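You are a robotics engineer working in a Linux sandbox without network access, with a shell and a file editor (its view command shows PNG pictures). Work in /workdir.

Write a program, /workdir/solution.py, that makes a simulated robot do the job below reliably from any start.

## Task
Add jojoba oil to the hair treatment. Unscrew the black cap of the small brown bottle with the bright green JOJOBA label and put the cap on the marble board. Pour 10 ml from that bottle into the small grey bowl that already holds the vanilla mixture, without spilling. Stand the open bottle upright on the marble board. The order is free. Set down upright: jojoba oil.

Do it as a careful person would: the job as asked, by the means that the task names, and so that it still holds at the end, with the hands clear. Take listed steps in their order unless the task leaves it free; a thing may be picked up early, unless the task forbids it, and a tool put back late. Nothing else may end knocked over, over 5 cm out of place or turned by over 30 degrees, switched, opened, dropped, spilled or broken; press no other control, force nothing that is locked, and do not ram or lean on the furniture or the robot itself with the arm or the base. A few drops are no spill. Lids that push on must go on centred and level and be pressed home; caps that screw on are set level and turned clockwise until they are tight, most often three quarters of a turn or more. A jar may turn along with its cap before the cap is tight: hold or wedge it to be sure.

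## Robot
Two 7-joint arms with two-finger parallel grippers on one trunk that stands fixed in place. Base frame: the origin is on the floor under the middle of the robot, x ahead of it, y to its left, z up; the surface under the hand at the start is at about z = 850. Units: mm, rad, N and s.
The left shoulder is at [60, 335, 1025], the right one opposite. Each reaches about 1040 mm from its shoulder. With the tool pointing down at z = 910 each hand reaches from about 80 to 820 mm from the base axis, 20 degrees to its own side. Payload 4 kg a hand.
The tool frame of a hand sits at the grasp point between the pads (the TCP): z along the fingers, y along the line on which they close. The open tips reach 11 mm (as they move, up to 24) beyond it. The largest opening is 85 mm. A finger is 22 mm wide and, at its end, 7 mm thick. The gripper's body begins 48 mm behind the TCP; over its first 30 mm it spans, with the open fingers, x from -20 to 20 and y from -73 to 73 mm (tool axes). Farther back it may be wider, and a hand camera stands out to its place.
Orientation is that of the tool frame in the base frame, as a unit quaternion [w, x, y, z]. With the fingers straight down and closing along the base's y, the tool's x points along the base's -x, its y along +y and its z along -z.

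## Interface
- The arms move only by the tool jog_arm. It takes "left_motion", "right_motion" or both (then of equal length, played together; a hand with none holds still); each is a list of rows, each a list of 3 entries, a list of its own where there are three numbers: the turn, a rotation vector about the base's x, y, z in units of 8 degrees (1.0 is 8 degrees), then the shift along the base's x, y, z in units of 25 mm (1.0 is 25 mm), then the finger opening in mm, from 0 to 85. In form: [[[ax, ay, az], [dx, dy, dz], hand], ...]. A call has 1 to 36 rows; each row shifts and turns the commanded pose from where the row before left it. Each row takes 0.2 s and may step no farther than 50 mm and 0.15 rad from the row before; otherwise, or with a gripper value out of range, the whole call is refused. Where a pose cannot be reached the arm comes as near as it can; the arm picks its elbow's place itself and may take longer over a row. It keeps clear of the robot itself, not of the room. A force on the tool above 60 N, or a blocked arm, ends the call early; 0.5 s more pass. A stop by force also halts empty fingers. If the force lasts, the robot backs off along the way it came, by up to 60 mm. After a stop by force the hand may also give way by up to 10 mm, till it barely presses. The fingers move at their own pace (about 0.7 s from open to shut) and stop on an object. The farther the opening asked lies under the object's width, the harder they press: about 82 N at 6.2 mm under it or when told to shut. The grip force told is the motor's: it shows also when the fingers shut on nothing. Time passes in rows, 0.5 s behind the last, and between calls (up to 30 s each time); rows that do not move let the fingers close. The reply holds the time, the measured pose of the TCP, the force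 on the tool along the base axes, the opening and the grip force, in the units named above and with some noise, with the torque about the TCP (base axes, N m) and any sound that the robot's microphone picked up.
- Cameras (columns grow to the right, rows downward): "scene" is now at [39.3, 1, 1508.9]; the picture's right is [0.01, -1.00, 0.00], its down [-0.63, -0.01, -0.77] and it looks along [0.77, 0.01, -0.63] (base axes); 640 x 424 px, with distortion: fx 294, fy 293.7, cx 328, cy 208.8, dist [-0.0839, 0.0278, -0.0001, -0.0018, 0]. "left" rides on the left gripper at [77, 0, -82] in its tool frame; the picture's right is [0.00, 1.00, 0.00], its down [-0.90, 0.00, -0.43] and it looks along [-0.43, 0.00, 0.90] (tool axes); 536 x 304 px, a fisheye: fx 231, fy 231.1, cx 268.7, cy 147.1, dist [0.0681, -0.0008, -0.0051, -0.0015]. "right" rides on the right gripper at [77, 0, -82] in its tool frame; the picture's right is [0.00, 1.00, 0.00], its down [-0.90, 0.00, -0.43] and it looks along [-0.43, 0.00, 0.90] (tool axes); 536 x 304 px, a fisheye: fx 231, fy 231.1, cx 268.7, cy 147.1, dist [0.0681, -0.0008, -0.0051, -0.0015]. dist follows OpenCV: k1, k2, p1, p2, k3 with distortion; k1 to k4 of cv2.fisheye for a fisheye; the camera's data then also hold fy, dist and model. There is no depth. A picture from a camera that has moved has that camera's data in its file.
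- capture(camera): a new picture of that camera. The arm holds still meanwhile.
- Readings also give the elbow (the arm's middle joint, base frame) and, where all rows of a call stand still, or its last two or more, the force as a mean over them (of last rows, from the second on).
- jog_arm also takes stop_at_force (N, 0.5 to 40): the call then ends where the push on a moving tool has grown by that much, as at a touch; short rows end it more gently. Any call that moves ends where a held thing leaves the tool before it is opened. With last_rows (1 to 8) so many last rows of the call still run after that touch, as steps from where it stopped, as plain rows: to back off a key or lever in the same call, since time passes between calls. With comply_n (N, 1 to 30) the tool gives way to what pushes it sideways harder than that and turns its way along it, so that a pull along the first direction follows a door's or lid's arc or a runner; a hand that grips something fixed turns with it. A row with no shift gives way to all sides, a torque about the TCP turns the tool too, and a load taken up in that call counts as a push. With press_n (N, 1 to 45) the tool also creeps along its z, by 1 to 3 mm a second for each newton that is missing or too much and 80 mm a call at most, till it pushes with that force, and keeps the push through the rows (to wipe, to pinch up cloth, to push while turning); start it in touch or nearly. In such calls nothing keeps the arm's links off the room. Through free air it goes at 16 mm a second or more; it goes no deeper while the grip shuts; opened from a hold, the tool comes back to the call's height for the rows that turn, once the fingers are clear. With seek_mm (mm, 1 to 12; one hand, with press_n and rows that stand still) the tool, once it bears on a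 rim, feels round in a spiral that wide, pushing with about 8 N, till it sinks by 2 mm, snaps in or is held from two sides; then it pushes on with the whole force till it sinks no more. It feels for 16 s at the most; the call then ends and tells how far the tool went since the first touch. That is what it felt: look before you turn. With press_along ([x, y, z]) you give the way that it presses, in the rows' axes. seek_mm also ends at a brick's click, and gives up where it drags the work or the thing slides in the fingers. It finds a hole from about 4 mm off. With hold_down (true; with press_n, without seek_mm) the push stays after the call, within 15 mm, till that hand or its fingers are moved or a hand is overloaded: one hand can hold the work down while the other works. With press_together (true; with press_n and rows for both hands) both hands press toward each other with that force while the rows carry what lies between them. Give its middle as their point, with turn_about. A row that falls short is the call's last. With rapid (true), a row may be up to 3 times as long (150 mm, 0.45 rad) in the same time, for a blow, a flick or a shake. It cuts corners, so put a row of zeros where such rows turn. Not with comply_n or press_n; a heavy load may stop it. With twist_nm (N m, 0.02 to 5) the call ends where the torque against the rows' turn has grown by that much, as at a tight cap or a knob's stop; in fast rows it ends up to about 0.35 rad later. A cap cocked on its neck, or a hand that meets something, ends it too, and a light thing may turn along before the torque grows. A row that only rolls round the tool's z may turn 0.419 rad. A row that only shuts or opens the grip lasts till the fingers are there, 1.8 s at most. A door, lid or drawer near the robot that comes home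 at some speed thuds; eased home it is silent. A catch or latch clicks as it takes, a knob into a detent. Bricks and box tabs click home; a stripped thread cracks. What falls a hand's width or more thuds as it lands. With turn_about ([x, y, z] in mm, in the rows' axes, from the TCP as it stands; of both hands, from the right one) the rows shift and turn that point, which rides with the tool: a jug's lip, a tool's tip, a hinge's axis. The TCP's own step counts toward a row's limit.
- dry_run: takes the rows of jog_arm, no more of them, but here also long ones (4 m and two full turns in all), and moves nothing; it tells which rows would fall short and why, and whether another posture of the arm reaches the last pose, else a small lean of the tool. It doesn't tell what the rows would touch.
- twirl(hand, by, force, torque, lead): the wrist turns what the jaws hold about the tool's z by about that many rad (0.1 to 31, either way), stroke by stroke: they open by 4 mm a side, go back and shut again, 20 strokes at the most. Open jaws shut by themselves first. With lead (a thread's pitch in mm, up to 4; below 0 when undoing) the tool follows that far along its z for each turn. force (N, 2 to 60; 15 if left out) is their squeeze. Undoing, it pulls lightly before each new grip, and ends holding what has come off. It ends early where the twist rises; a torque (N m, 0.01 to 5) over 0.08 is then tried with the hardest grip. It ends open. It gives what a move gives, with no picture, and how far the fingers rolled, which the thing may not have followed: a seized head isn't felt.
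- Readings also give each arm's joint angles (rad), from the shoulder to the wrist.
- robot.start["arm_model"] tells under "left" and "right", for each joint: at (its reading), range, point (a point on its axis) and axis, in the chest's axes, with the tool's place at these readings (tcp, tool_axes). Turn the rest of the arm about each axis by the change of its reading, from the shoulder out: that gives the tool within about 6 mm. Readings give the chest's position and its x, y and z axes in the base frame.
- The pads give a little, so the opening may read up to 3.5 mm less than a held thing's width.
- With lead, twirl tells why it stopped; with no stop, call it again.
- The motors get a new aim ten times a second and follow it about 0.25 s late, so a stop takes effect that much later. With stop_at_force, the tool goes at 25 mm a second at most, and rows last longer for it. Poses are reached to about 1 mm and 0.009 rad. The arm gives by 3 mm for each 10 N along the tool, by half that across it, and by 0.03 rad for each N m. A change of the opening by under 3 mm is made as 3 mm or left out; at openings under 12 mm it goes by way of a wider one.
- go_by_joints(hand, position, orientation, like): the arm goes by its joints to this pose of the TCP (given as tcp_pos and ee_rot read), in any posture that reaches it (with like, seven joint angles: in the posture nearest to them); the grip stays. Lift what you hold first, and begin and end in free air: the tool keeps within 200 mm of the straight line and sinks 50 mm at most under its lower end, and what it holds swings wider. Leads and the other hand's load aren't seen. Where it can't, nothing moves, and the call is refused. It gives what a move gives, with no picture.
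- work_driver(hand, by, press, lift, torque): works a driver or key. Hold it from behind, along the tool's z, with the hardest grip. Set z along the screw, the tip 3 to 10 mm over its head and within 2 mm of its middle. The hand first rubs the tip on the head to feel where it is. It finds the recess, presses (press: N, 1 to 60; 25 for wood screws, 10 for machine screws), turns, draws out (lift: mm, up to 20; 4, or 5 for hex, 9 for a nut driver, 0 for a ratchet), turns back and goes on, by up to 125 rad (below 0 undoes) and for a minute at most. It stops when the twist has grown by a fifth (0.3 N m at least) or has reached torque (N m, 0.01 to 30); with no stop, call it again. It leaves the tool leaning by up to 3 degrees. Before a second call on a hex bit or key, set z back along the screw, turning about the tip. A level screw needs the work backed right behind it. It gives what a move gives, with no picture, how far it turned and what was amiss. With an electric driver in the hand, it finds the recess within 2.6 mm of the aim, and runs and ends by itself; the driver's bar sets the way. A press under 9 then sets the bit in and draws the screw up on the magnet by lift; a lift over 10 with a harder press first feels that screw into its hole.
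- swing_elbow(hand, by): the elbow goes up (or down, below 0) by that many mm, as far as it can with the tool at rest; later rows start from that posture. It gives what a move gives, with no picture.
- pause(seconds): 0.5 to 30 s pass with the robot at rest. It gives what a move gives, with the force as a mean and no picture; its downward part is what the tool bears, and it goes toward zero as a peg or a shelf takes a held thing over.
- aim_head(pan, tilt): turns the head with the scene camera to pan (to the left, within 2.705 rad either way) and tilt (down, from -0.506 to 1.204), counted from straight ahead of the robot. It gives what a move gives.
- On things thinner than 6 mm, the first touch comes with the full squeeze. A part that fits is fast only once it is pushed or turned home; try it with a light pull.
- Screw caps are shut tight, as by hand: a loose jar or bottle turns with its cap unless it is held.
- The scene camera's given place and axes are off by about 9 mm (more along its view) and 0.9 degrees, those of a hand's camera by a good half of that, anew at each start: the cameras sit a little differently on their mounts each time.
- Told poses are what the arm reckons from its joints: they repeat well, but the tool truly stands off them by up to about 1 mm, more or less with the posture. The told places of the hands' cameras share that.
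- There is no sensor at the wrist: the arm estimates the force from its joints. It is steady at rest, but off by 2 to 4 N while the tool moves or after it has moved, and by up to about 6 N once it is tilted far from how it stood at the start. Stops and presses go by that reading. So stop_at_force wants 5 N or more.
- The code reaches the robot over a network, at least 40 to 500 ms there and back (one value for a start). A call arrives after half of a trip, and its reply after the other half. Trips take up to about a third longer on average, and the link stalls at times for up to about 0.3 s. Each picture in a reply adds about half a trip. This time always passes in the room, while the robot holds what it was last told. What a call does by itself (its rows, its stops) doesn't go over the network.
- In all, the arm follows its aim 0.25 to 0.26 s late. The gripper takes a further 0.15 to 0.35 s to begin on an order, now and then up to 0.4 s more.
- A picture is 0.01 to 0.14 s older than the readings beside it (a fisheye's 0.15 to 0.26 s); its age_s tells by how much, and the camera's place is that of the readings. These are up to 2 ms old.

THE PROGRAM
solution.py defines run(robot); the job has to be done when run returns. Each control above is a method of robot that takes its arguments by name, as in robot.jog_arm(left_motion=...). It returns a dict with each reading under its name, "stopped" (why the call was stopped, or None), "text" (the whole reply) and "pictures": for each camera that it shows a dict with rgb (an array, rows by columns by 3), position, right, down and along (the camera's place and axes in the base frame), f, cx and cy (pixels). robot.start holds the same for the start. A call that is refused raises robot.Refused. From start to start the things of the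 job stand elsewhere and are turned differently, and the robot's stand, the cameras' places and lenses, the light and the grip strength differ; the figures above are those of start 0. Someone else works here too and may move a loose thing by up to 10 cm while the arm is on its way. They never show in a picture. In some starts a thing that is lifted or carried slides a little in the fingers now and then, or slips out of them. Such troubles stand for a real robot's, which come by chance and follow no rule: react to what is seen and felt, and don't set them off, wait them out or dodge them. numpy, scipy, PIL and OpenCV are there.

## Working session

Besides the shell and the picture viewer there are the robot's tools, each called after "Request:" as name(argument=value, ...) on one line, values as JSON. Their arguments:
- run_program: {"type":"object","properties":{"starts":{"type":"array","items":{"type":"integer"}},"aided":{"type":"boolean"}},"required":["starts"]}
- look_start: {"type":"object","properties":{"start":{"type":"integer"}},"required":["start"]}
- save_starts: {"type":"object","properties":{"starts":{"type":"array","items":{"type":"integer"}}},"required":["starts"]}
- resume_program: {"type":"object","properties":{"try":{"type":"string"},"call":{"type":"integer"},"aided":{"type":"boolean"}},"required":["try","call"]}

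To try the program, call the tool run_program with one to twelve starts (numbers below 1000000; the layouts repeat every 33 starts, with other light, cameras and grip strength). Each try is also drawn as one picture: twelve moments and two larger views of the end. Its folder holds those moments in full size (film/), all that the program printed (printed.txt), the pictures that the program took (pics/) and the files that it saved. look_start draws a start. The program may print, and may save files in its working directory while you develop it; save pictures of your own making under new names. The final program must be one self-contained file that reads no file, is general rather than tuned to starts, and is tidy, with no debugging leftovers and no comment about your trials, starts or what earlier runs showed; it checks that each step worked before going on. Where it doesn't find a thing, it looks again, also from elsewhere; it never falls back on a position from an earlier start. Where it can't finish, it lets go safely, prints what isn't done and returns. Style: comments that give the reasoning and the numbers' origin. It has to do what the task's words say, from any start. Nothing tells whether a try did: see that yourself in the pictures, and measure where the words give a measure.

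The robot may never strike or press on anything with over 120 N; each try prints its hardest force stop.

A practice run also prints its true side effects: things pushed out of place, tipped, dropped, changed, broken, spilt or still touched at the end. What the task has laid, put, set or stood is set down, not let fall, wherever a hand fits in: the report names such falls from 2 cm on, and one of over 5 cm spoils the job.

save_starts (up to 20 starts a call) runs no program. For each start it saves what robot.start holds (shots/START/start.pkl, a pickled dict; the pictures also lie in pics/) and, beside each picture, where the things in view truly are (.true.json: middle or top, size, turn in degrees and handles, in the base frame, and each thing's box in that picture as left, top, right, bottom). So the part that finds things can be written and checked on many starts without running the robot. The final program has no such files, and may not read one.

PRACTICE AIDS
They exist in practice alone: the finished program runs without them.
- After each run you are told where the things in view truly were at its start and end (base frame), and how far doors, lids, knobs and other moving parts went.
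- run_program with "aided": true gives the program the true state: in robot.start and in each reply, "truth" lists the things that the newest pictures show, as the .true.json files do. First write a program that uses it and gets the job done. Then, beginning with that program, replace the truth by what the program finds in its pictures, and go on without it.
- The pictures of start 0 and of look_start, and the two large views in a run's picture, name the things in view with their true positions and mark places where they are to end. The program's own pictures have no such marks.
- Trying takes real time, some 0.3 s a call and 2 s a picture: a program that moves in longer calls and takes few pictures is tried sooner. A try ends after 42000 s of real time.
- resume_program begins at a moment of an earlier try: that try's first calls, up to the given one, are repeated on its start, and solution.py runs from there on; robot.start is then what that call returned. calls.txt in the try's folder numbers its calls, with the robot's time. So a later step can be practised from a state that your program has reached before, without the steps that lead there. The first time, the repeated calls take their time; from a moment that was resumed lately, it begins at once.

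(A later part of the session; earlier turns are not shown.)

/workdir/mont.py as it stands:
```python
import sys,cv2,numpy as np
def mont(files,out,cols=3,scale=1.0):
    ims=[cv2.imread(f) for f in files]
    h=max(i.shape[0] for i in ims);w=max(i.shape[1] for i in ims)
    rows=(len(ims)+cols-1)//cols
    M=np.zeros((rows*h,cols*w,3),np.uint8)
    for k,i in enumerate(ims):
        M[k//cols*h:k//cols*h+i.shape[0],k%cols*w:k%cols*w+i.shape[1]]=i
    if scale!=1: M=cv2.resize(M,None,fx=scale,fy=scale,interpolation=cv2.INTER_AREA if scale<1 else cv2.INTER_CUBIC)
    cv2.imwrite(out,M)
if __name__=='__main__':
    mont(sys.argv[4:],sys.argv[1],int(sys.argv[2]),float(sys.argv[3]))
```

View /workdir/tmp/m.png

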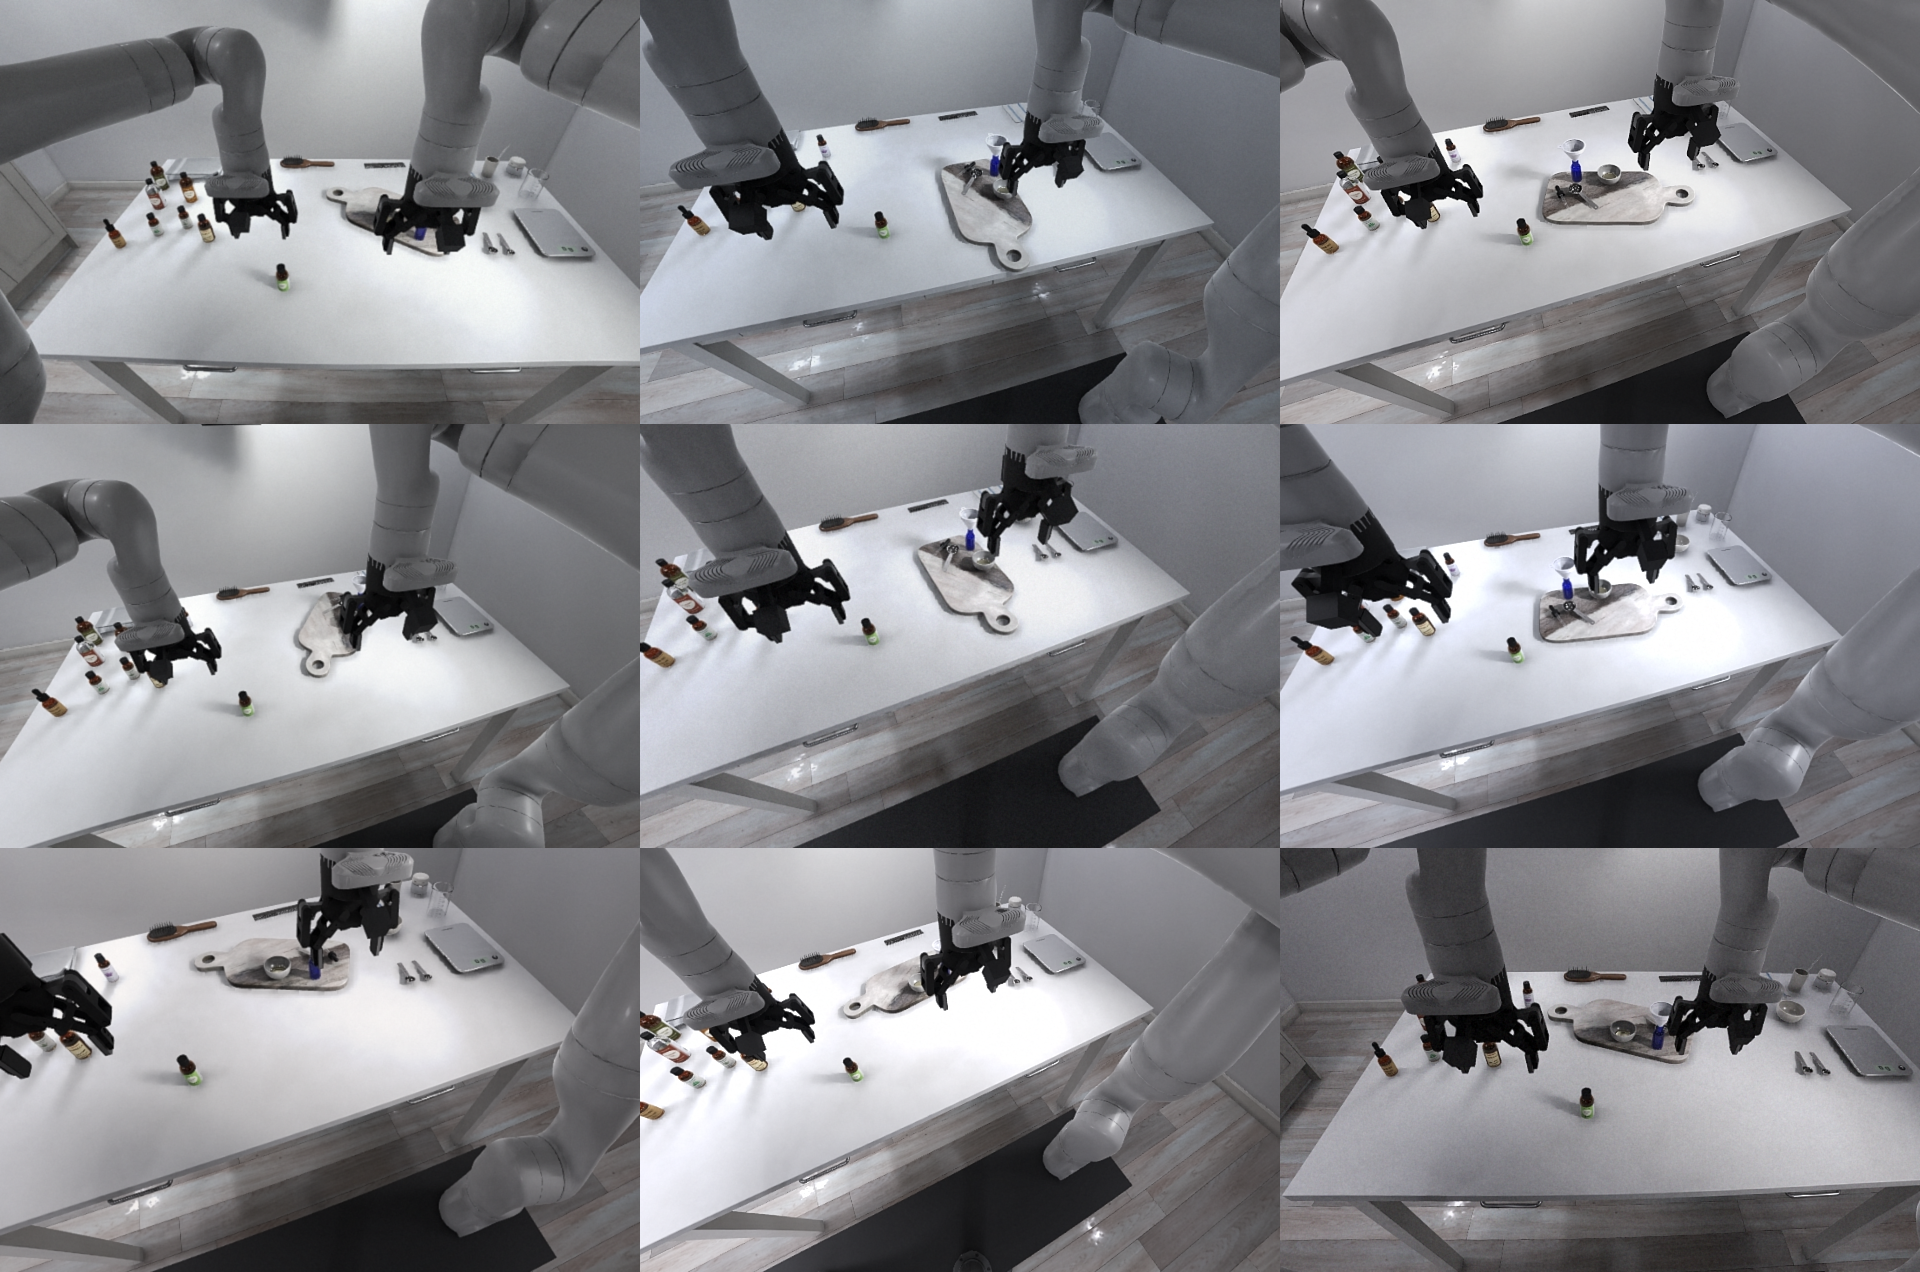

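```bash
cd /workdir; cat > tab.py <<'E'
import json,pickle,glob
import numpy as np
rel={}
for s in range(33):
    d=pickle.load(open(f'shots/{s}/start.pkl','rb'))
    T={}
    for c in ['scene','left','right']:
        for t in json.load(open(f'shots/{s}/pics/000_{c}.true.json'))['things']:
            T[t['name']]=t
    b=T['marble board'];j=T['jojoba oil bottle'];w=T.get('small mixing bowl')
    print(s,'J',j['centre'][:2],j['yaw'],'B',b['centre'][:2],b['yaw'],'bowl',w and w['centre'][:2])
    a=np.radians(b['yaw']);R=np.array([[np.cos(a),np.sin(a)],[-np.sin(a),np.cos(a)]])
    for k,t in T.items():
        if 'centre' in t:
            rel.setdefault(k,[]).append(np.r_[R@(np.array(t['centre'][:2])-b['centre'][:2]),t['centre'][2],((t.get('yaw') or 0)-b['yaw']+180)%360-180])
for k,v in rel.items():
    v=np.array(v);print(k,len(v),v.mean(0).round(1),v.std(0).round(1))
E
python3 tab.py; python3 mont.py tmp/m.png 3 1 shots/{11,12,13,14,17,20,24,27,30}/pics/000_scene.png
```

```text
0 J [500.0, 130.0] -90.0 B [781.0, -185.0] -102.0 bowl [728.0, -178.0]
1 J [600.0, 80.0] -90.0 B [636.0, -248.0] 22.0 bowl [659.0, -296.0]
2 J [550.0, 30.0] -90.0 B [643.0, -261.0] 91.0 bowl [697.0, -256.0]
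3 J [500.0, 80.0] -90.0 B [769.0, -269.0] -13.0 bowl [761.0, -322.0]
4 J [550.0, 30.0] -90.0 B [673.0, -316.0] 23.0 bowl [698.0, -363.0]
5 J [500.0, 80.0] -90.0 B [621.0, -217.0] 101.0 bowl [672.0, -202.0]
6 J [500.0, 130.0] -90.0 B [818.0, -138.0] -94.0 bowl [764.0, -138.0]
7 J [500.0, 80.0] -90.0 B [791.0, -182.0] -61.0 bowl [746.0, -212.0]
8 J [500.0, 30.0] -90.0 B [811.0, -67.0] -91.0 bowl [757.0, -71.0]
9 J [600.0, 30.0] -90.0 B [694.0, -270.0] 24.0 bowl [719.0, -317.0]
10 J [600.0, 30.0] -90.0 B [728.0, -241.0] 94.0 bowl [781.0, -233.0]
11 J [500.0, 130.0] -90.0 B [555.0, -128.0] -3.0 bowl [556.0, -182.0]
12 J [550.0, 130.0] -90.0 B [659.0, -135.0] 179.0 bowl [655.0, -81.0]
13 J [550.0, 130.0] -90.0 B [628.0, -84.0] -171.0 bowl [616.0, -32.0]
14 J [600.0, 80.0] -90.0 B [956.0, -97.0] -79.0 bowl [905.0, -111.0]
15 J [600.0, 30.0] -90.0 B [637.0, -171.0] -7.0 bowl [636.0, -224.0]
16 J [550.0, 80.0] -90.0 B [807.0, -111.0] -87.0 bowl [754.0, -118.0]
17 J [500.0, 80.0] -90.0 B [877.0, -8.0] -88.0 bowl [824.0, -14.0]
18 J [550.0, 80.0] -90.0 B [687.0, -234.0] 7.0 bowl [698.0, -286.0]
19 J [550.0, 30.0] -90.0 B [716.0, -215.0] 9.0 bowl [728.0, -267.0]
20 J [500.0, 80.0] -90.0 B [773.0, -99.0] 93.0 bowl [826.0, -92.0]
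21 J [500.0, 30.0] -90.0 B [709.0, -222.0] 89.0 bowl [763.0, -219.0]
22 J [500.0, 130.0] -90.0 B [730.0, 33.0] 79.0 bowl [783.0, 26.0]
23 J [550.0, 80.0] -90.0 B [746.0, -85.0] -90.0 bowl [693.0, -89.0]
24 J [550.0, 30.0] -90.0 B [729.0, -245.0] 6.0 bowl [739.0, -298.0]
25 J [500.0, 130.0] -90.0 B [740.0, -144.0] -18.0 bowl [728.0, -196.0]
26 J [550.0, 130.0] -90.0 B [767.0, 87.0] 89.0 bowl [821.0, 90.0]
27 J [600.0, 80.0] -90.0 B [827.0, 51.0] -98.0 bowl [774.0, 54.0]
28 J [550.0, 80.0] -90.0 B [656.0, -197.0] 95.0 bowl [709.0, -188.0]
29 J [600.0, 80.0] -90.0 B [818.0, -257.0] -19.0 bowl [804.0, -309.0]
30 J [500.0, 80.0] -90.0 B [502.0, -189.0] 17.0 bowl [522.0, -239.0]
31 J [550.0, 30.0] -90.0 B [824.0, 9.0] -4.0 bowl [825.0, -44.0]
32 J [500.0, 130.0] -90.0 B [658.0, -163.0] -96.0 bowl [605.0, -162.0]
jojoba oil bottle 33 [-48.5  43.5 891.  -21.4] [200.5 247.3   0.  104.9]
marble board 33 [  0.   0. 859.   0.] [0. 0. 0. 0.]
small mixing bowl 33 [  4.2 -53.4 886.    0. ] [0.5 0.4 0.  0. ]
bottle cap 33 [-25.8 112.1 933.5 -33.4] [320.5 272.6   6.3  95.1]
funnel 18 [106.3 -92.3 963.  -10.2] [0.7 0.8 0.  0.4]
left table drawer 17 [-101.1   76.6  751.    22.1] [308.2 302.8   0.   77.5]
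vanilla extract bottle 15 [-87.  101.8 897.  -42. ] [366.1 297.2   0.   76.5]
cobalt dropper bottle 12 [101.1 -91.4 907.    0. ] [0.6 0.8 0.  0. ]
tablespoon measure 12 [104.8   1.1 871.  116.6] [0.6 0.8 0.  0.5]
dropper 10 [163.7  -2.1 876.    8.9] [0.3 0.9 0.  0.3]
left bulb wall of the blue bottle 2 [173.5 -51.3 884.   -4. ] [  0.4   0.4   0.  175. ]
right bulb wall of the blue bottle 4 [168.8 -51.3 884.   85. ] [ 0.5  1.   0.  67. ]
```

View /workdir/tmp/m.png

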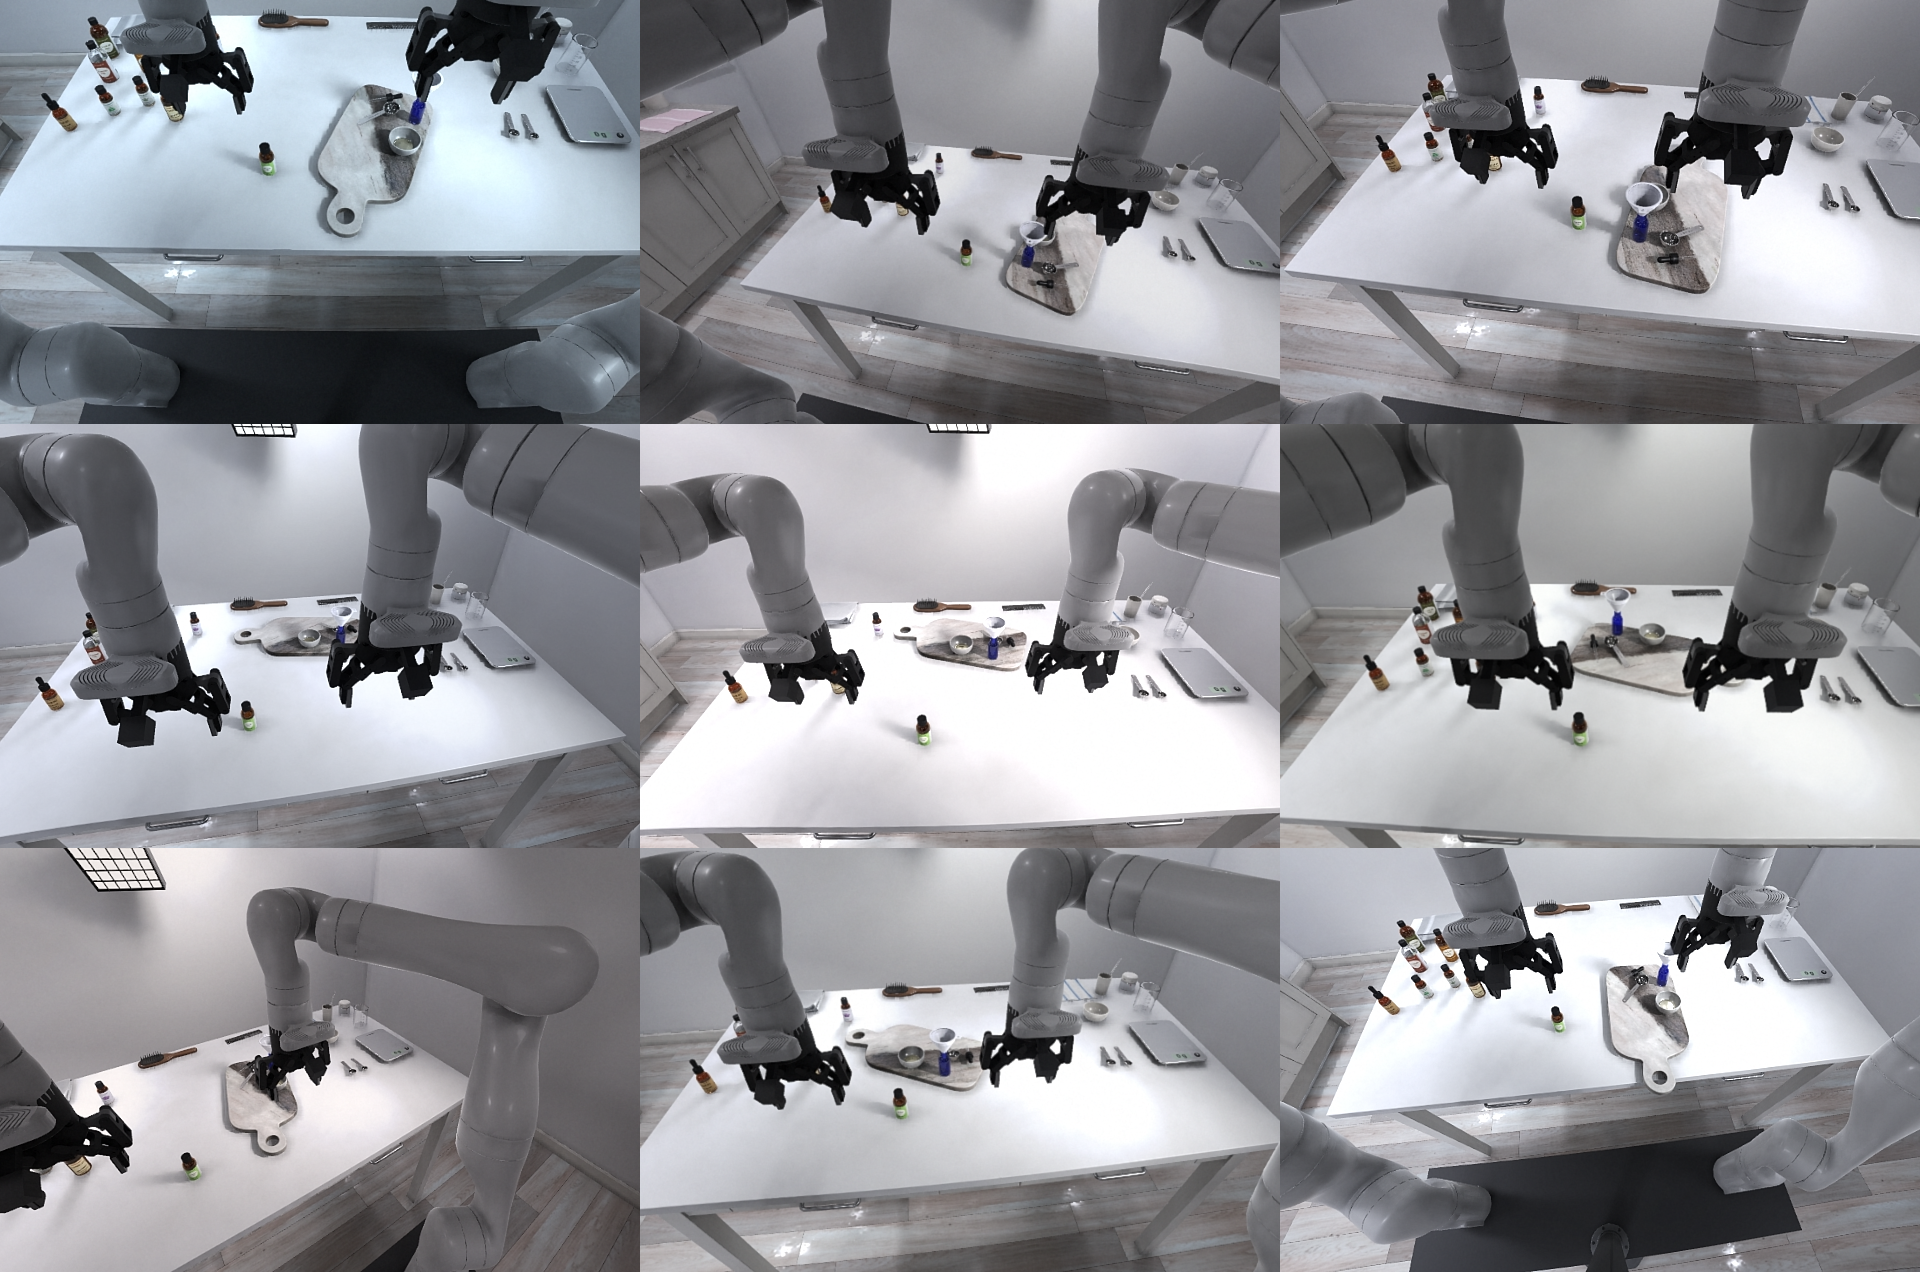

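Request:
look_start(start=13)

```text
clock: 0.0
left_tcp_pos: [415.9, 196.1, 1115.2]
left_ee_rot: [0.0, 0.0, 1.0, -0.001]
left_wrist_force: [0.0, 0.0, 0.0]
left_wrist_torque: [0.0, 0.0, 0.0]
left_gripper_width: 85.2
left_grasp_force: 0.0
left_joint angles: [-0.361, 0.269, -0.955, 1.442, 0.218, 1.543, 2.559]
left_elbow: [157.1, 375.1, 1431.9]
right_tcp_pos: [366.0, -85.0, 1176.5]
right_ee_rot: [-0.001, 0.001, 1.0, 0.001]
right_wrist_force: [0.0, 0.0, 0.0]
right_wrist_torque: [0.0, 0.0, 0.0]
right_gripper_width: 85.2
right_grasp_force: 0.0
right_joint angles: [0.634, 0.197, -0.047, 1.218, 0.007, 1.728, 2.461]
right_elbow: [129.0, -286.0, 1436.9]
chest position: [0.0, 0.0, 1024.7]
chest axes: [[1.0, -0.0002, 0.0], [0.0002, 1.0, 0.0], [0.0, 0.0, 1.0]]
head pan, tilt: [0.11, 0.841]
pictures: runs/003_start13/pics/000_scene.png, runs/003_start13/pics/000_right.png, runs/003_start13/pics/000_left.png
```

```bash
cd /workdir; python3 mont.py tmp/m.png 2 1.6 runs/003_start13/pics/000_scene.png runs/003_start13/pics/000_right.png runs/003_start13/pics/000_left.png shots/13/pics/000_right.png
```

```text
(no output)
```

View /workdir/tmp/m.png

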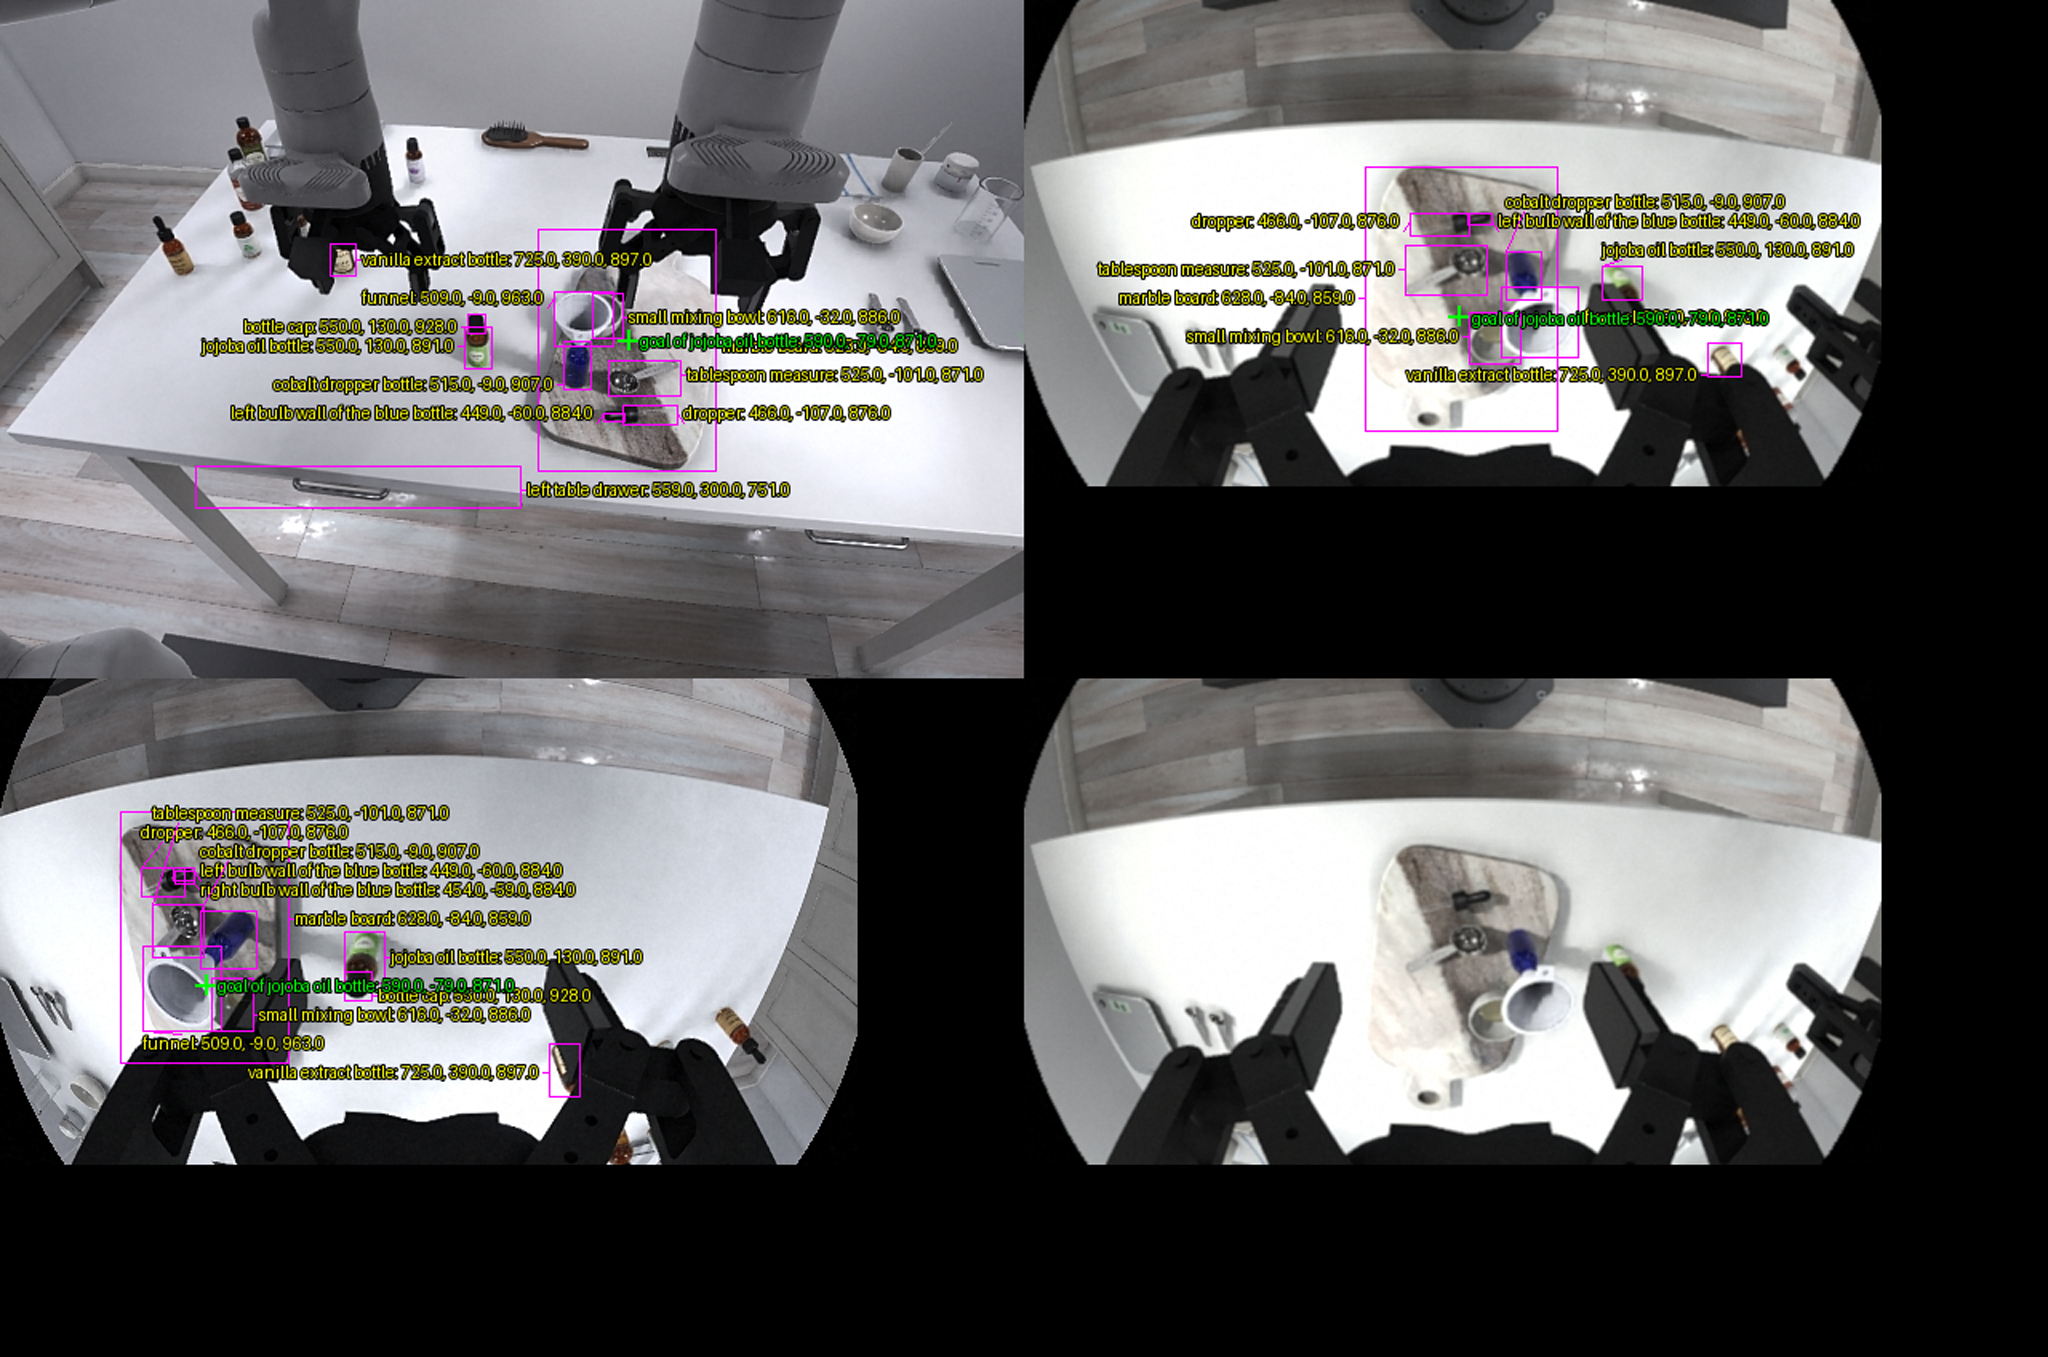

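```bash
cd /workdir; cat > base.py <<'E'
import numpy as np, pickle, time
from scipy.spatial.transform import Rotation as Rot
UP=np.array([0,0,1.])
def unit(v): v=np.asarray(v,float); return v/np.linalg.norm(v)
def quat2R(q): return Rot.from_quat([q[1],q[2],q[3],q[0]]).as_matrix()
def R2quat(R): q=Rot.from_matrix(R).as_quat(); return [float(q[3]),float(q[0]),float(q[1]),float(q[2])]
def rot(axis,a): return Rot.from_rotvec(unit(axis)*a).as_matrix()
def rv(R): return Rot.from_matrix(R).as_rotvec()
def toolR(az,pitch,top=True):
    az,pitch=np.radians(az),np.radians(pitch)
    h=np.array([np.cos(az),np.sin(az),0]); z=h*np.cos(pitch)-UP*np.sin(pitch); x=h*np.sin(pitch)+UP*np.cos(pitch)
    if not top: x=-x
    return np.c_[x,np.cross(z,x),z]
CAMP=np.array([77,0,-82.]); CAMR=np.array([[0,1,0],[-0.9026,0,-0.4305],[-0.4305,0,0.9026]]).T
class B:
    def __init__(s,robot):
        s.r=robot; s.last=robot.start; s.log=[]; s.grip={h:(85 if robot.start[h+'_gripper_width']>84 else 0) for h in('left','right')}
    def pose(s,h): return np.array(s.last[h+'_tcp_pos'],float),quat2R(s.last[h+'_ee_rot'])
    def call(s,name,tag='',**k):
        t=time.time(); r=getattr(s.r,name)(**k)
        if 'left_tcp_pos' in r: s.last=r
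        s.log.append((name,tag,k,r)); 
        print(len(s.log),name,tag,'t',r.get('clock'),'stopped',r.get('stopped'),'pics',list(r.get('pictures',{})))
        return r
    def rows(s,h,p,R,grip=None,step=30,turn=0.12,n=None):
        p0,R0=s.pose(h); d=np.array(p)-p0; w=rv(R@R0.T)
        n=n or max(1,int(np.ceil(max(np.linalg.norm(d)/step,np.linalg.norm(w)/turn))))
        if grip is not None: s.grip[h]=grip
        return [[(w/n/np.radians(8)).tolist(),(d/n/25).tolist(),s.grip[h]]]*n
    def move(s,h,p,R=None,grip=None,step=30,turn=0.12,tag='',**k):
        if R is None: R=s.pose(h)[1]
        rows=s.rows(h,p,R,grip,step,turn)
        for i in range(0,len(rows),36): r=s.call('jog_arm',tag,**{h+'_motion':rows[i:i+36]},**k)
        p1,R1=s.pose(h); print('   err',(p1-p).round(1),np.degrees(rv(R1@R.T)).round(2),'F',r[h+'_wrist_force'],'w',r[h+'_gripper_width'],'q',r[h+'_joint angles'])
        return r
    def gj(s,h,p,R,like=None,tag=''):
        k=dict(hand=h,position=[float(v) for v in p],orientation=R2quat(R))
        if like is not None: k['like']=[float(v) for v in like]
        r=s.call('go_by_joints',tag,**k)
        p1,R1=s.pose(h); print('   err',(p1-p).round(1),np.degrees(rv(R1@R.T)).round(2),'q',r[h+'_joint angles'],'elbow',r[h+'_elbow'])
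        return r
    def cap(s,c,tag=''): return s.call('capture',tag,camera=c)
    def save(s): pickle.dump(s.log,open('log.pkl','wb'))
def thing(r,name):
    T=r['truth']
    if isinstance(T,dict): T=T['things']
    return [t for t in T if t['name']==name]
E
cat > exp1.py <<'E'
def run(robot):
    b=B(robot)
    try:
        print(robot.start['truth'])
        print([m for m in dir(robot) if not m.startswith('_')])
        r=b.move('right',[400,-200,1150],toolR(0,90,False)); print(r['text'])
        r=b.move('right',[400,-200,1150],toolR(0,90,False))
        r=b.call('dry_run',right_motion=[[[0,0,0],[40,0,0],85]]); print(r['text']); print({k:v for k,v in r.items() if k not in('text','pictures')})
        r=b.move('left',[350,400,1150],toolR(0,90,False))
        r=b.gj('right',[380,130,1000],toolR(0,20,True)); print(r['text'])
        r=b.move('right',[440,130,905],toolR(0,15,True))
        r=b.cap('right'); print(r['text']); print(r['truth'])
        r=b.cap('scene')
        r=b.move('right',[490,130,890],toolR(0,15,True))
        r=b.cap('right')
        r=b.move('right',[400,130,950],toolR(0,15,True))
        r=b.move('right',[560,-120,1100],toolR(10,50,True))
        r=b.move('right',[690,-172,950],toolR(10,60,True))
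        r=b.cap('right'); print(r['truth'])
        r=b.cap('scene')
        r=b.move('right',[560,-120,1100],toolR(10,50,True))
        r=b.move('right',[560,-560,1050],toolR(0,60,True))
        r=b.cap('right'); print(r['truth'])
    finally: b.save()
E
cat base.py exp1.py > solution.py
```

```text
(no output)
```

Request:
run_program(starts=[0], aided=true)

```text
start 0: the program ran to its end; ended at 40 s after 18 calls; force stops 0; side effects: none; picture: runs/004_start0/film.png
truly, at the start (base frame, mm): jojoba oil bottle middle [500.0, 130.0, 891.0], turned -90.0 degrees; marble board middle [781.0, -185.0, 859.0], turned -102.0 degrees; small mixing bowl middle [728.0, -178.0, 886.0], turned -102.0 degrees; bottle cap middle [500.0, 130.0, 928.0], turned -90.0 degrees; bottle cap middle [675.0, 390.0, 940.0], turned -72.0 degrees; funnel middle [668.0, -269.0, 963.0], turned -113.0 degrees; left table drawer middle [509.0, 300.0, 751.0], slid to 0.0 (shut 0.0, open 320.0); vanilla extract bottle middle [675.0, 390.0, 897.0], turned -72.0 degrees; cobalt dropper bottle middle [670.0, -264.0, 907.0], turned -102.0 degrees
truly, at the end (base frame, mm): jojoba oil bottle middle [500.0, 130.0, 891.0], turned -90.0 degrees; marble board middle [781.0, -185.0, 859.0], turned -102.0 degrees; small mixing bowl middle [728.0, -178.0, 886.0], turned -102.0 degrees; half-teaspoon measure middle [654.0, -537.0, 852.0], turned -2.0 degrees; teaspoon measure middle [658.0, -485.0, 852.0], turned -8.0 degrees; kitchen scale tare button middle [619.0, -770.0, 869.0], slid to -0.0 (shut 0.0, open 2.0); kitchen scale middle [705.0, -715.0, 859.0], turned -90.0 degrees; left bulb wall of the blue bottle middle [694.0, -344.0, 884.0], slid to -0.0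 (shut 0.0, open 4.0); right bulb wall of the blue bottle middle [694.0, -339.0, 884.0], slid to -0.0 (shut 0.0, open 4.0); funnel middle [674.0, -278.0, 963.0], turned -90.0 degrees; dropper middle [743.0, -345.0, 876.0], turned -94.0 degrees; right table drawer middle [508.0, -400.0, 751.0], slid to 0.0 (shut 0.0, open 320.0); cobalt dropper bottle middle [674.0, -272.0, 907.0], turned -104.0 degrees; china bowl middle [875.0, -535.0, 871.0], turned -90.0 degrees; tablespoon measure middle [759.0, -288.0, 871.0], turned 14.0 degrees; bottle cap middle [500.0, 130.0, 928.0], turned -90.0 degrees
truly, parts that move: left table drawer slides from 0 (shut) to 320 (open) mm: 0 at the start, 0 to 0 on the way, 0 at the end; right bulb wall of the blue bottle slides from 0 (shut) to 4 (open) mm: -0 at the start, -0 to -0 on the way, -0 at the end; left bulb wall of the serum bottle slides from 0 (shut) to 4 (open) mm: -0 at the start, -0 to -0 on the way, -0 at the end; right bulb wall of the serum bottle slides from 0 (shut) to 4 (open) mm: -0 at the start, -0 to -0 on the way, -0 at the end; right table drawer slides from 0 (shut) to 320 (open) mm: 0 at the start, 0 to 0 on the way, 0 at the end; kitchen scale tare button slides from 0 (shut) to 2 (open) mm: -0 at the start, -0 to -0 on the way, -0 at the end; left bulb wall of the blue bottle slides from 0 (shut) to 4 (open) mm: -0 at the start, -0 to -0 on the way, -0 at the end
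ure  t None stopped None pics ['right']
[{'name': 'jojoba oil bottle', 'centre': [500.0, 130.0, 891.0], 'size': [34.0, 34.0, 82.0], 'yaw': -90.0, 'tilt': 0, 'foot_top_z': [850.0, 932.0]}, {'name': 'marble board', 'centre': [781.0, -185.0, 859.0], 'size': [462.0, 289.0, 18.0], 'yaw': -102.0, 'tilt': 0, 'foot_top_z': [850.0, 868.0]}, {'name': 'small mixing bowl', 'centre': [728.0, -178.0, 886.0], 'size': [75.0, 73.0, 36.0], 'yaw': -102.0, 'tilt': 0, 'foot_top_z': [868.0, 904.0]}, {'name': 'half-teaspoon measure', 'centre': [654.0, -537.0, 852.0], 'size': [102.0, 23.0, 12.0], 'yaw': -2.0, 'tilt': 7, 'foot_top_z': [840.0, 863.0]}, {'name': 'teaspoon measure', 'centre': [658.0, -485.0, 852.0], 'size': [104.0, 29.0, 15.0], 'yaw': -8.0, 'tilt': 8, 'foot_top_z': [837.0, 867.0]}, {'name': 'kitchen scale tare button', 'centre': [619.0, -770.0, 869.0], 'handles': [[619.0, -770.0, 871.0]], 'moves': 'slides', 'axis': [0.0, 0.0, -1.0], 'now': -0.0, 'shut_open': [0.0, 2.0]}, {'name': 'kitchen scale', 'centre': [705.0, -715.0, 859.0], 'size': [170.0, 220.0, 18.0], 'yaw': -90.0, 'tilt': 0, 'foot_top_z': [850.0, 868.0]}, {'name': 'left bulb wall of the blue bottle', 'centre': [694.0, -344.0, 884.0], 'moves': 'slides', 'axis': [0.06, 1.0, 0.0], 'now': -0.0, 'shut_open': [0.0, 4.0]}, {'name': 'right bulb wall of the blue bottle', 'centre': [694.0, -339.0, 884.0], 'moves': 'slides', 'axis': [-0.06, -1.0, 0.0], 'now': -0.0, 'shut_open': [0.0, 4.0]}, {'name': 'funnel', 'centre': [674.0, -278.0, 963.0], 'size': [82.0, 69.0, 76.0], 'yaw': -90.0, 'tilt': 0, 'foot_top_z': [925.0, 1000.0]}, {'name': 'dropper', 'centre': [743.0, -345.0, 876.0], 'size': [23.0, 22.0, 76.0], 'yaw': -94.0, 'tilt': 81, 'foot_top_z': [859.0, 893.0]}, {'name': 'right table drawer', 'centre': [508.0, -400.0, 751.0], 'handles':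 [[313.0, -400.0, 765.0]], 'moves': 'slides', 'axis': [-1.0, 0.0, 0.0], 'now': 0.0, 'shut_open': [0.0, 320.0]}, {'name': 'cobalt dropper bottle', 'centre': [674.0, -272.0, 907.0], 'size': [32.0, 32.0, 79.0], 'yaw': -104.0, 'tilt': 0, 'foot_top_z': [868.0, 947.0]}, {'name': 'china bowl', 'centre': [875.0, -535.0, 871.0], 'size': [90.0, 88.0, 42.0], 'yaw': -90.0, 'tilt': 0, 'foot_top_z': [850.0, 892.0]}, {'name': 'tablespoon measure', 'centre': [759.0, -288.0, 871.0], 'size': [117.0, 41.0, 21.0], 'yaw': 14.0, 'tilt': 11, 'foot_top_z': [850.0, 893.0]}, {'name': 'bottle cap', 'centre': [500.0, 130.0, 928.0], 'size': [23.0, 22.0, 14.0], 'yaw': -90.0, 'tilt': 0, 'foot_top_z': [920.0, 935.0]}]
```

```bash
cd /workdir; cut -c1-330 runs/004_start0/printed.txt; ls runs/004_start0 runs/004_start0/pics; cat runs/004_start0/calls.txt | cut -c1-200
```

```text
[{'name': 'jojoba oil bottle', 'centre': [500.0, 130.0, 891.0], 'size': [34.0, 34.0, 82.0], 'yaw': -90.0, 'tilt': 0, 'foot_top_z': [850.0, 932.0]}, {'name': 'marble board', 'centre': [781.0, -185.0, 859.0], 'size': [462.0, 289.0, 18.0], 'yaw': -102.0, 'tilt': 0, 'foot_top_z': [850.0, 868.0]}, {'name': 'small mixing bowl', 'centr
['Refused', 'start']
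1 jog_arm  t 1.4 stopped None pics []
   err [-0.4 -0.3 -0.1] [ 0.    0.11 -0.11] F [0.0, 1.3, 1.3] w 85.2 q [0.394, 0.119, 0.038, 1.4, -0.005, 1.625, 2.784]
clock: 1.4
left_tcp_pos: [437.7, 141.0, 1115.1]
left_ee_rot: [0.0, 0.0, 1.0, 0.0]
left_wrist_force: [-0.3, 0.5, -0.8]
left_wrist_torque: [-0.13, -0.05, -0.01]
left_gripper_width: 85.2
left_grasp_force: 0.1
left_joint angles: [0.028, 0.319, -0.634, 1.316, 0.188, 1.566, 2.503]
left_elbow: [189.0, 333.1, 1425.0]
right_tcp_pos: [399.6, -200.3, 1149.9]
right_ee_rot: [-0.001, 0.001, 1.0, 0.0]
right_wrist_force: [0.0, 1.3, 1.3]
right_wrist_torque: [-0.15, 0.18, -0.01]
right_gripper_width: 85.2
right_grasp_force: 0.0
right_joint angles: [0.394, 0.119, 0.038, 1.4, -0.005, 1.625, 2.784]
right_elbow: [107.9, -315.9, 1443.2]
right joints allow a turn about the tool's z of: [5.934, -0.175]
chest position: [0.2, 0.1, 1024.8]
chest axes: [[1.0, 0.0, 0.0], [0.0, 1.0, 0.0], [0.0, 0.0, 1.0]]
head pan, tilt: [0.01, 0.688]
2 jog_arm  t 2.3 stopped None pics []
   err [0.4 0.2 0.1] [ 0.    0.   -0.11] F [-0.2, 1.1, 1.6] w 85.2 q [0.394, 0.12, 0.038, 1.396, -0.003, 1.627, 2.784]
3 dry_run  t None stopped None pics []
right hand would fall short: row 1 (row 1: joint 6 at its end (1 is at the shoulder); short by 768.0 mm and 0.0 rad; no clear posture reaches the last pose from here)
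{'stopped': None, 'right hand would fall short': 'row 1 (row 1: joint 6 at its end (1 is at the shoulder); short by 768.0 mm and 0.0 rad; no clear posture reaches the last pose from here)', 'truth': [{'name': 'jojoba oil bottle', 'centre': [500.0, 130.0, 891.0], 'size': [34.0, 34.0, 82.0], 'yaw': -90.0, 'tilt': 0, 'foot_top_z': 
4 jog_arm  t 6.2 stopped None pics []
   err [-0.8 -0.5  0.9] [-0.11 -0.11 -0.  ] F [2.2, 0.1, -2.0] w 85.2 q [-1.607, 0.33, -1.803, 1.538, 0.323, 1.676, 2.969]
5 go_by_joints  t 22.2 stopped None pics []
   err [-0.1  0.1  0.2] [-0.19  0.2  -0.13] q [1.269, 0.719, -0.361, 1.772, 1.513, 1.468, -2.445] elbow [148.1, -69.0, 1343.0]
clock: 22.2
left_tcp_pos: [349.3, 399.8, 1150.6]
left_ee_rot: [-0.001, 0.0, 1.0, 0.001]
left_wrist_force: [0.8, -0.1, -2.5]
left_wrist_torque: [0.07, 0.06, -0.11]
left_gripper_width: 85.2
left_grasp_force: 0.1
left_joint angles: [-1.6, 0.328, -1.794, 1.536, 0.323, 1.677, 2.969]
left_elbow: [43.2, 459.0, 1425.1]
right_tcp_pos: [379.9, 130.1, 1000.2]
right_ee_rot: [0.002, 0.82, 0.0, 0.572]
right_wrist_force: [-0.1, 1.7, 3.9]
right_wrist_torque: [-0.02, 0.79, -0.65]
right_gripper_width: 85.2
right_grasp_force: 0.1
right_joint angles: [1.269, 0.719, -0.361, 1.772, 1.513, 1.468, -2.445]
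right_elbow: [148.1, -69.0, 1343.0]
chest position: [0.2, 0.1, 1024.8]
chest axes: [[1.0, 0.0, 0.0], [0.0, 1.0, 0.0], [0.0, 0.0, 1.0]]
head pan, tilt: [0.01, 0.688]
6 jog_arm  t 23.7 stopped None pics []
   err [ 0.5  0.  -1.2] [ 0.13 -0.46  0.39] F [0.5, 1.3, 3.7] w 85.2 q [1.229, 0.97, -0.251, 1.782, 1.733, 1.447, -2.704]
7 capture  t None stopped None pics ['right']
taken
[{'name': 'jojoba oil bottle', 'centre': [500.0, 130.0, 891.0], 'size': [34.0, 34.0, 82.0], 'yaw': -90.0, 'tilt': 0, 'foot_top_z': [850.0, 932.0]}, {'name': 'marble board', 'centre': [781.0, -185.0, 859.0], 'size': [462.0, 289.0, 18.0], 'yaw': -102.0, 'tilt': 0, 'foot_top_z': [850.0, 868.0]}, {'name': 'small mixing bowl', 'centr
8 capture  t None stopped None pics ['scene']
9 jog_arm  t 25.5 stopped None pics []
   err [-0.5 -0.3  0.4] [ 0.05  0.21 -0.25] F [-0.5, 1.9, 3.6] w 85.2 q [1.152, 1.002, -0.218, 1.731, 1.799, 1.372, -2.679]
10 capture  t None stopped None pics ['right']
11 jog_arm  t 27.3 stopped None pics []
   err [-0.4 -0.4  1. ] [ 0.16  0.11 -0.02] F [-0.1, 2.5, 3.6] w 85.2 q [1.286, 0.862, -0.297, 1.801, 1.627, 1.492, -2.625]
12 jog_arm  t 30.7 stopped None pics []
   err [ 0.5  1.6 -0.1] [ 0.02 -0.03  0.02] F [-0.8, 0.7, 2.5] w 85.2 q [-0.257, 0.243, -0.958, 1.756, 0.775, 0.719, -0.911]
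13 jog_arm  t 32.9 stopped None pics []
   err [ 1.9  6.2 24.5] [-3.42 -1.16 -0.01] F [-2.4, 7.4, 31.5] w 85.6 q [-0.145, 0.682, -0.785, 1.478, 0.944, 0.798, -0.773]
14 capture  t None stopped None pics ['right']
[{'name': 'jojoba oil bottle', 'centre': [500.0, 130.0, 891.0], 'size': [34.0, 34.0, 82.0], 'yaw': -90.0, 'tilt': 0, 'foot_top_z': [850.0, 932.0]}, {'name': 'marble board', 'centre': [781.0, -185.0, 859.0], 'size': [462.0, 289.0, 18.0], 'yaw': -102.0, 'tilt': 0, 'foot_top_z': [850.0, 868.0]}, {'name': 'small mixing bowl', 'centr
15 capture  t None stopped None pics ['scene']
16 jog_arm  t 35.7 stopped None pics []
   err [ -1.5  -7.4 -25.4] [2.91 0.91 0.62] F [-0.5, 0.2, 2.1] w 85.2 q [-0.34, 0.255, -0.983, 1.834, 0.763, 0.604, -0.906]
17 jog_arm  t 39.4 stopped None pics []
   err [-0.2  0.3  0.4] [ 0.3  -0.02  0.2 ] F [-0.3, 1.3, 2.4] w 85.2 q [-1.358, 0.571, -1.229, 1.607, 0.501, 0.836, 0.084]
18 capture  t None stopped None pics ['right']
[{'name': 'jojoba oil bottle', 'centre': [500.0, 130.0, 891.0], 'size': [34.0, 34.0, 82.0], 'yaw': -90.0, 'tilt': 0, 'foot_top_z': [850.0, 932.0]}, {'name': 'marble board', 'centre': [781.0, -185.0, 859.0], 'size': [462.0, 289.0, 18.0], 'yaw': -102.0, 'tilt': 0, 'foot_top_z': [850.0, 868.0]}, {'name': 'small mixing bowl', 'centr
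runs/004_start0:
calls.txt
film
film.png
log.pkl
pics
printed.txt
solution.py

runs/004_start0/pics:
000_left.json
000_left.png
000_right.json
000_right.png
000_scene.json
000_scene.png
009_right.json
009_right.png
010_scene.json
010_scene.png
012_right.json
012_right.png
017_right.json
017_right.png
018_scene.json
018_scene.png
022_right.json
022_right.png
1 1.4 s jog_arm
2 2.3 s jog_arm
3 2.5 s dry_run
4 6.2 s jog_arm
5 22.2 s go_by_joints
6 23.7 s jog_arm
7 23.9 s capture
8 24.2 s capture
9 25.5 s jog_arm
10 25.7 s capture
11 27.3 s jog_arm
12 30.7 s jog_arm
13 32.9 s jog_arm
14 33.1 s capture
15 33.5 s capture
16 35.7 s jog_arm
17 39.4 s jog_arm
18 39.6 s capture
```

```bash
cd /workdir; P=runs/004_start0/pics; python3 mont.py tmp/m.png 2 1.8 $P/009_right.png $P/012_right.png $P/017_right.png $P/022_right.png; python3 mont.py tmp/m2.png 2 1.5 $P/010_scene.png $P/018_scene.png
```

```text
(no output)
```

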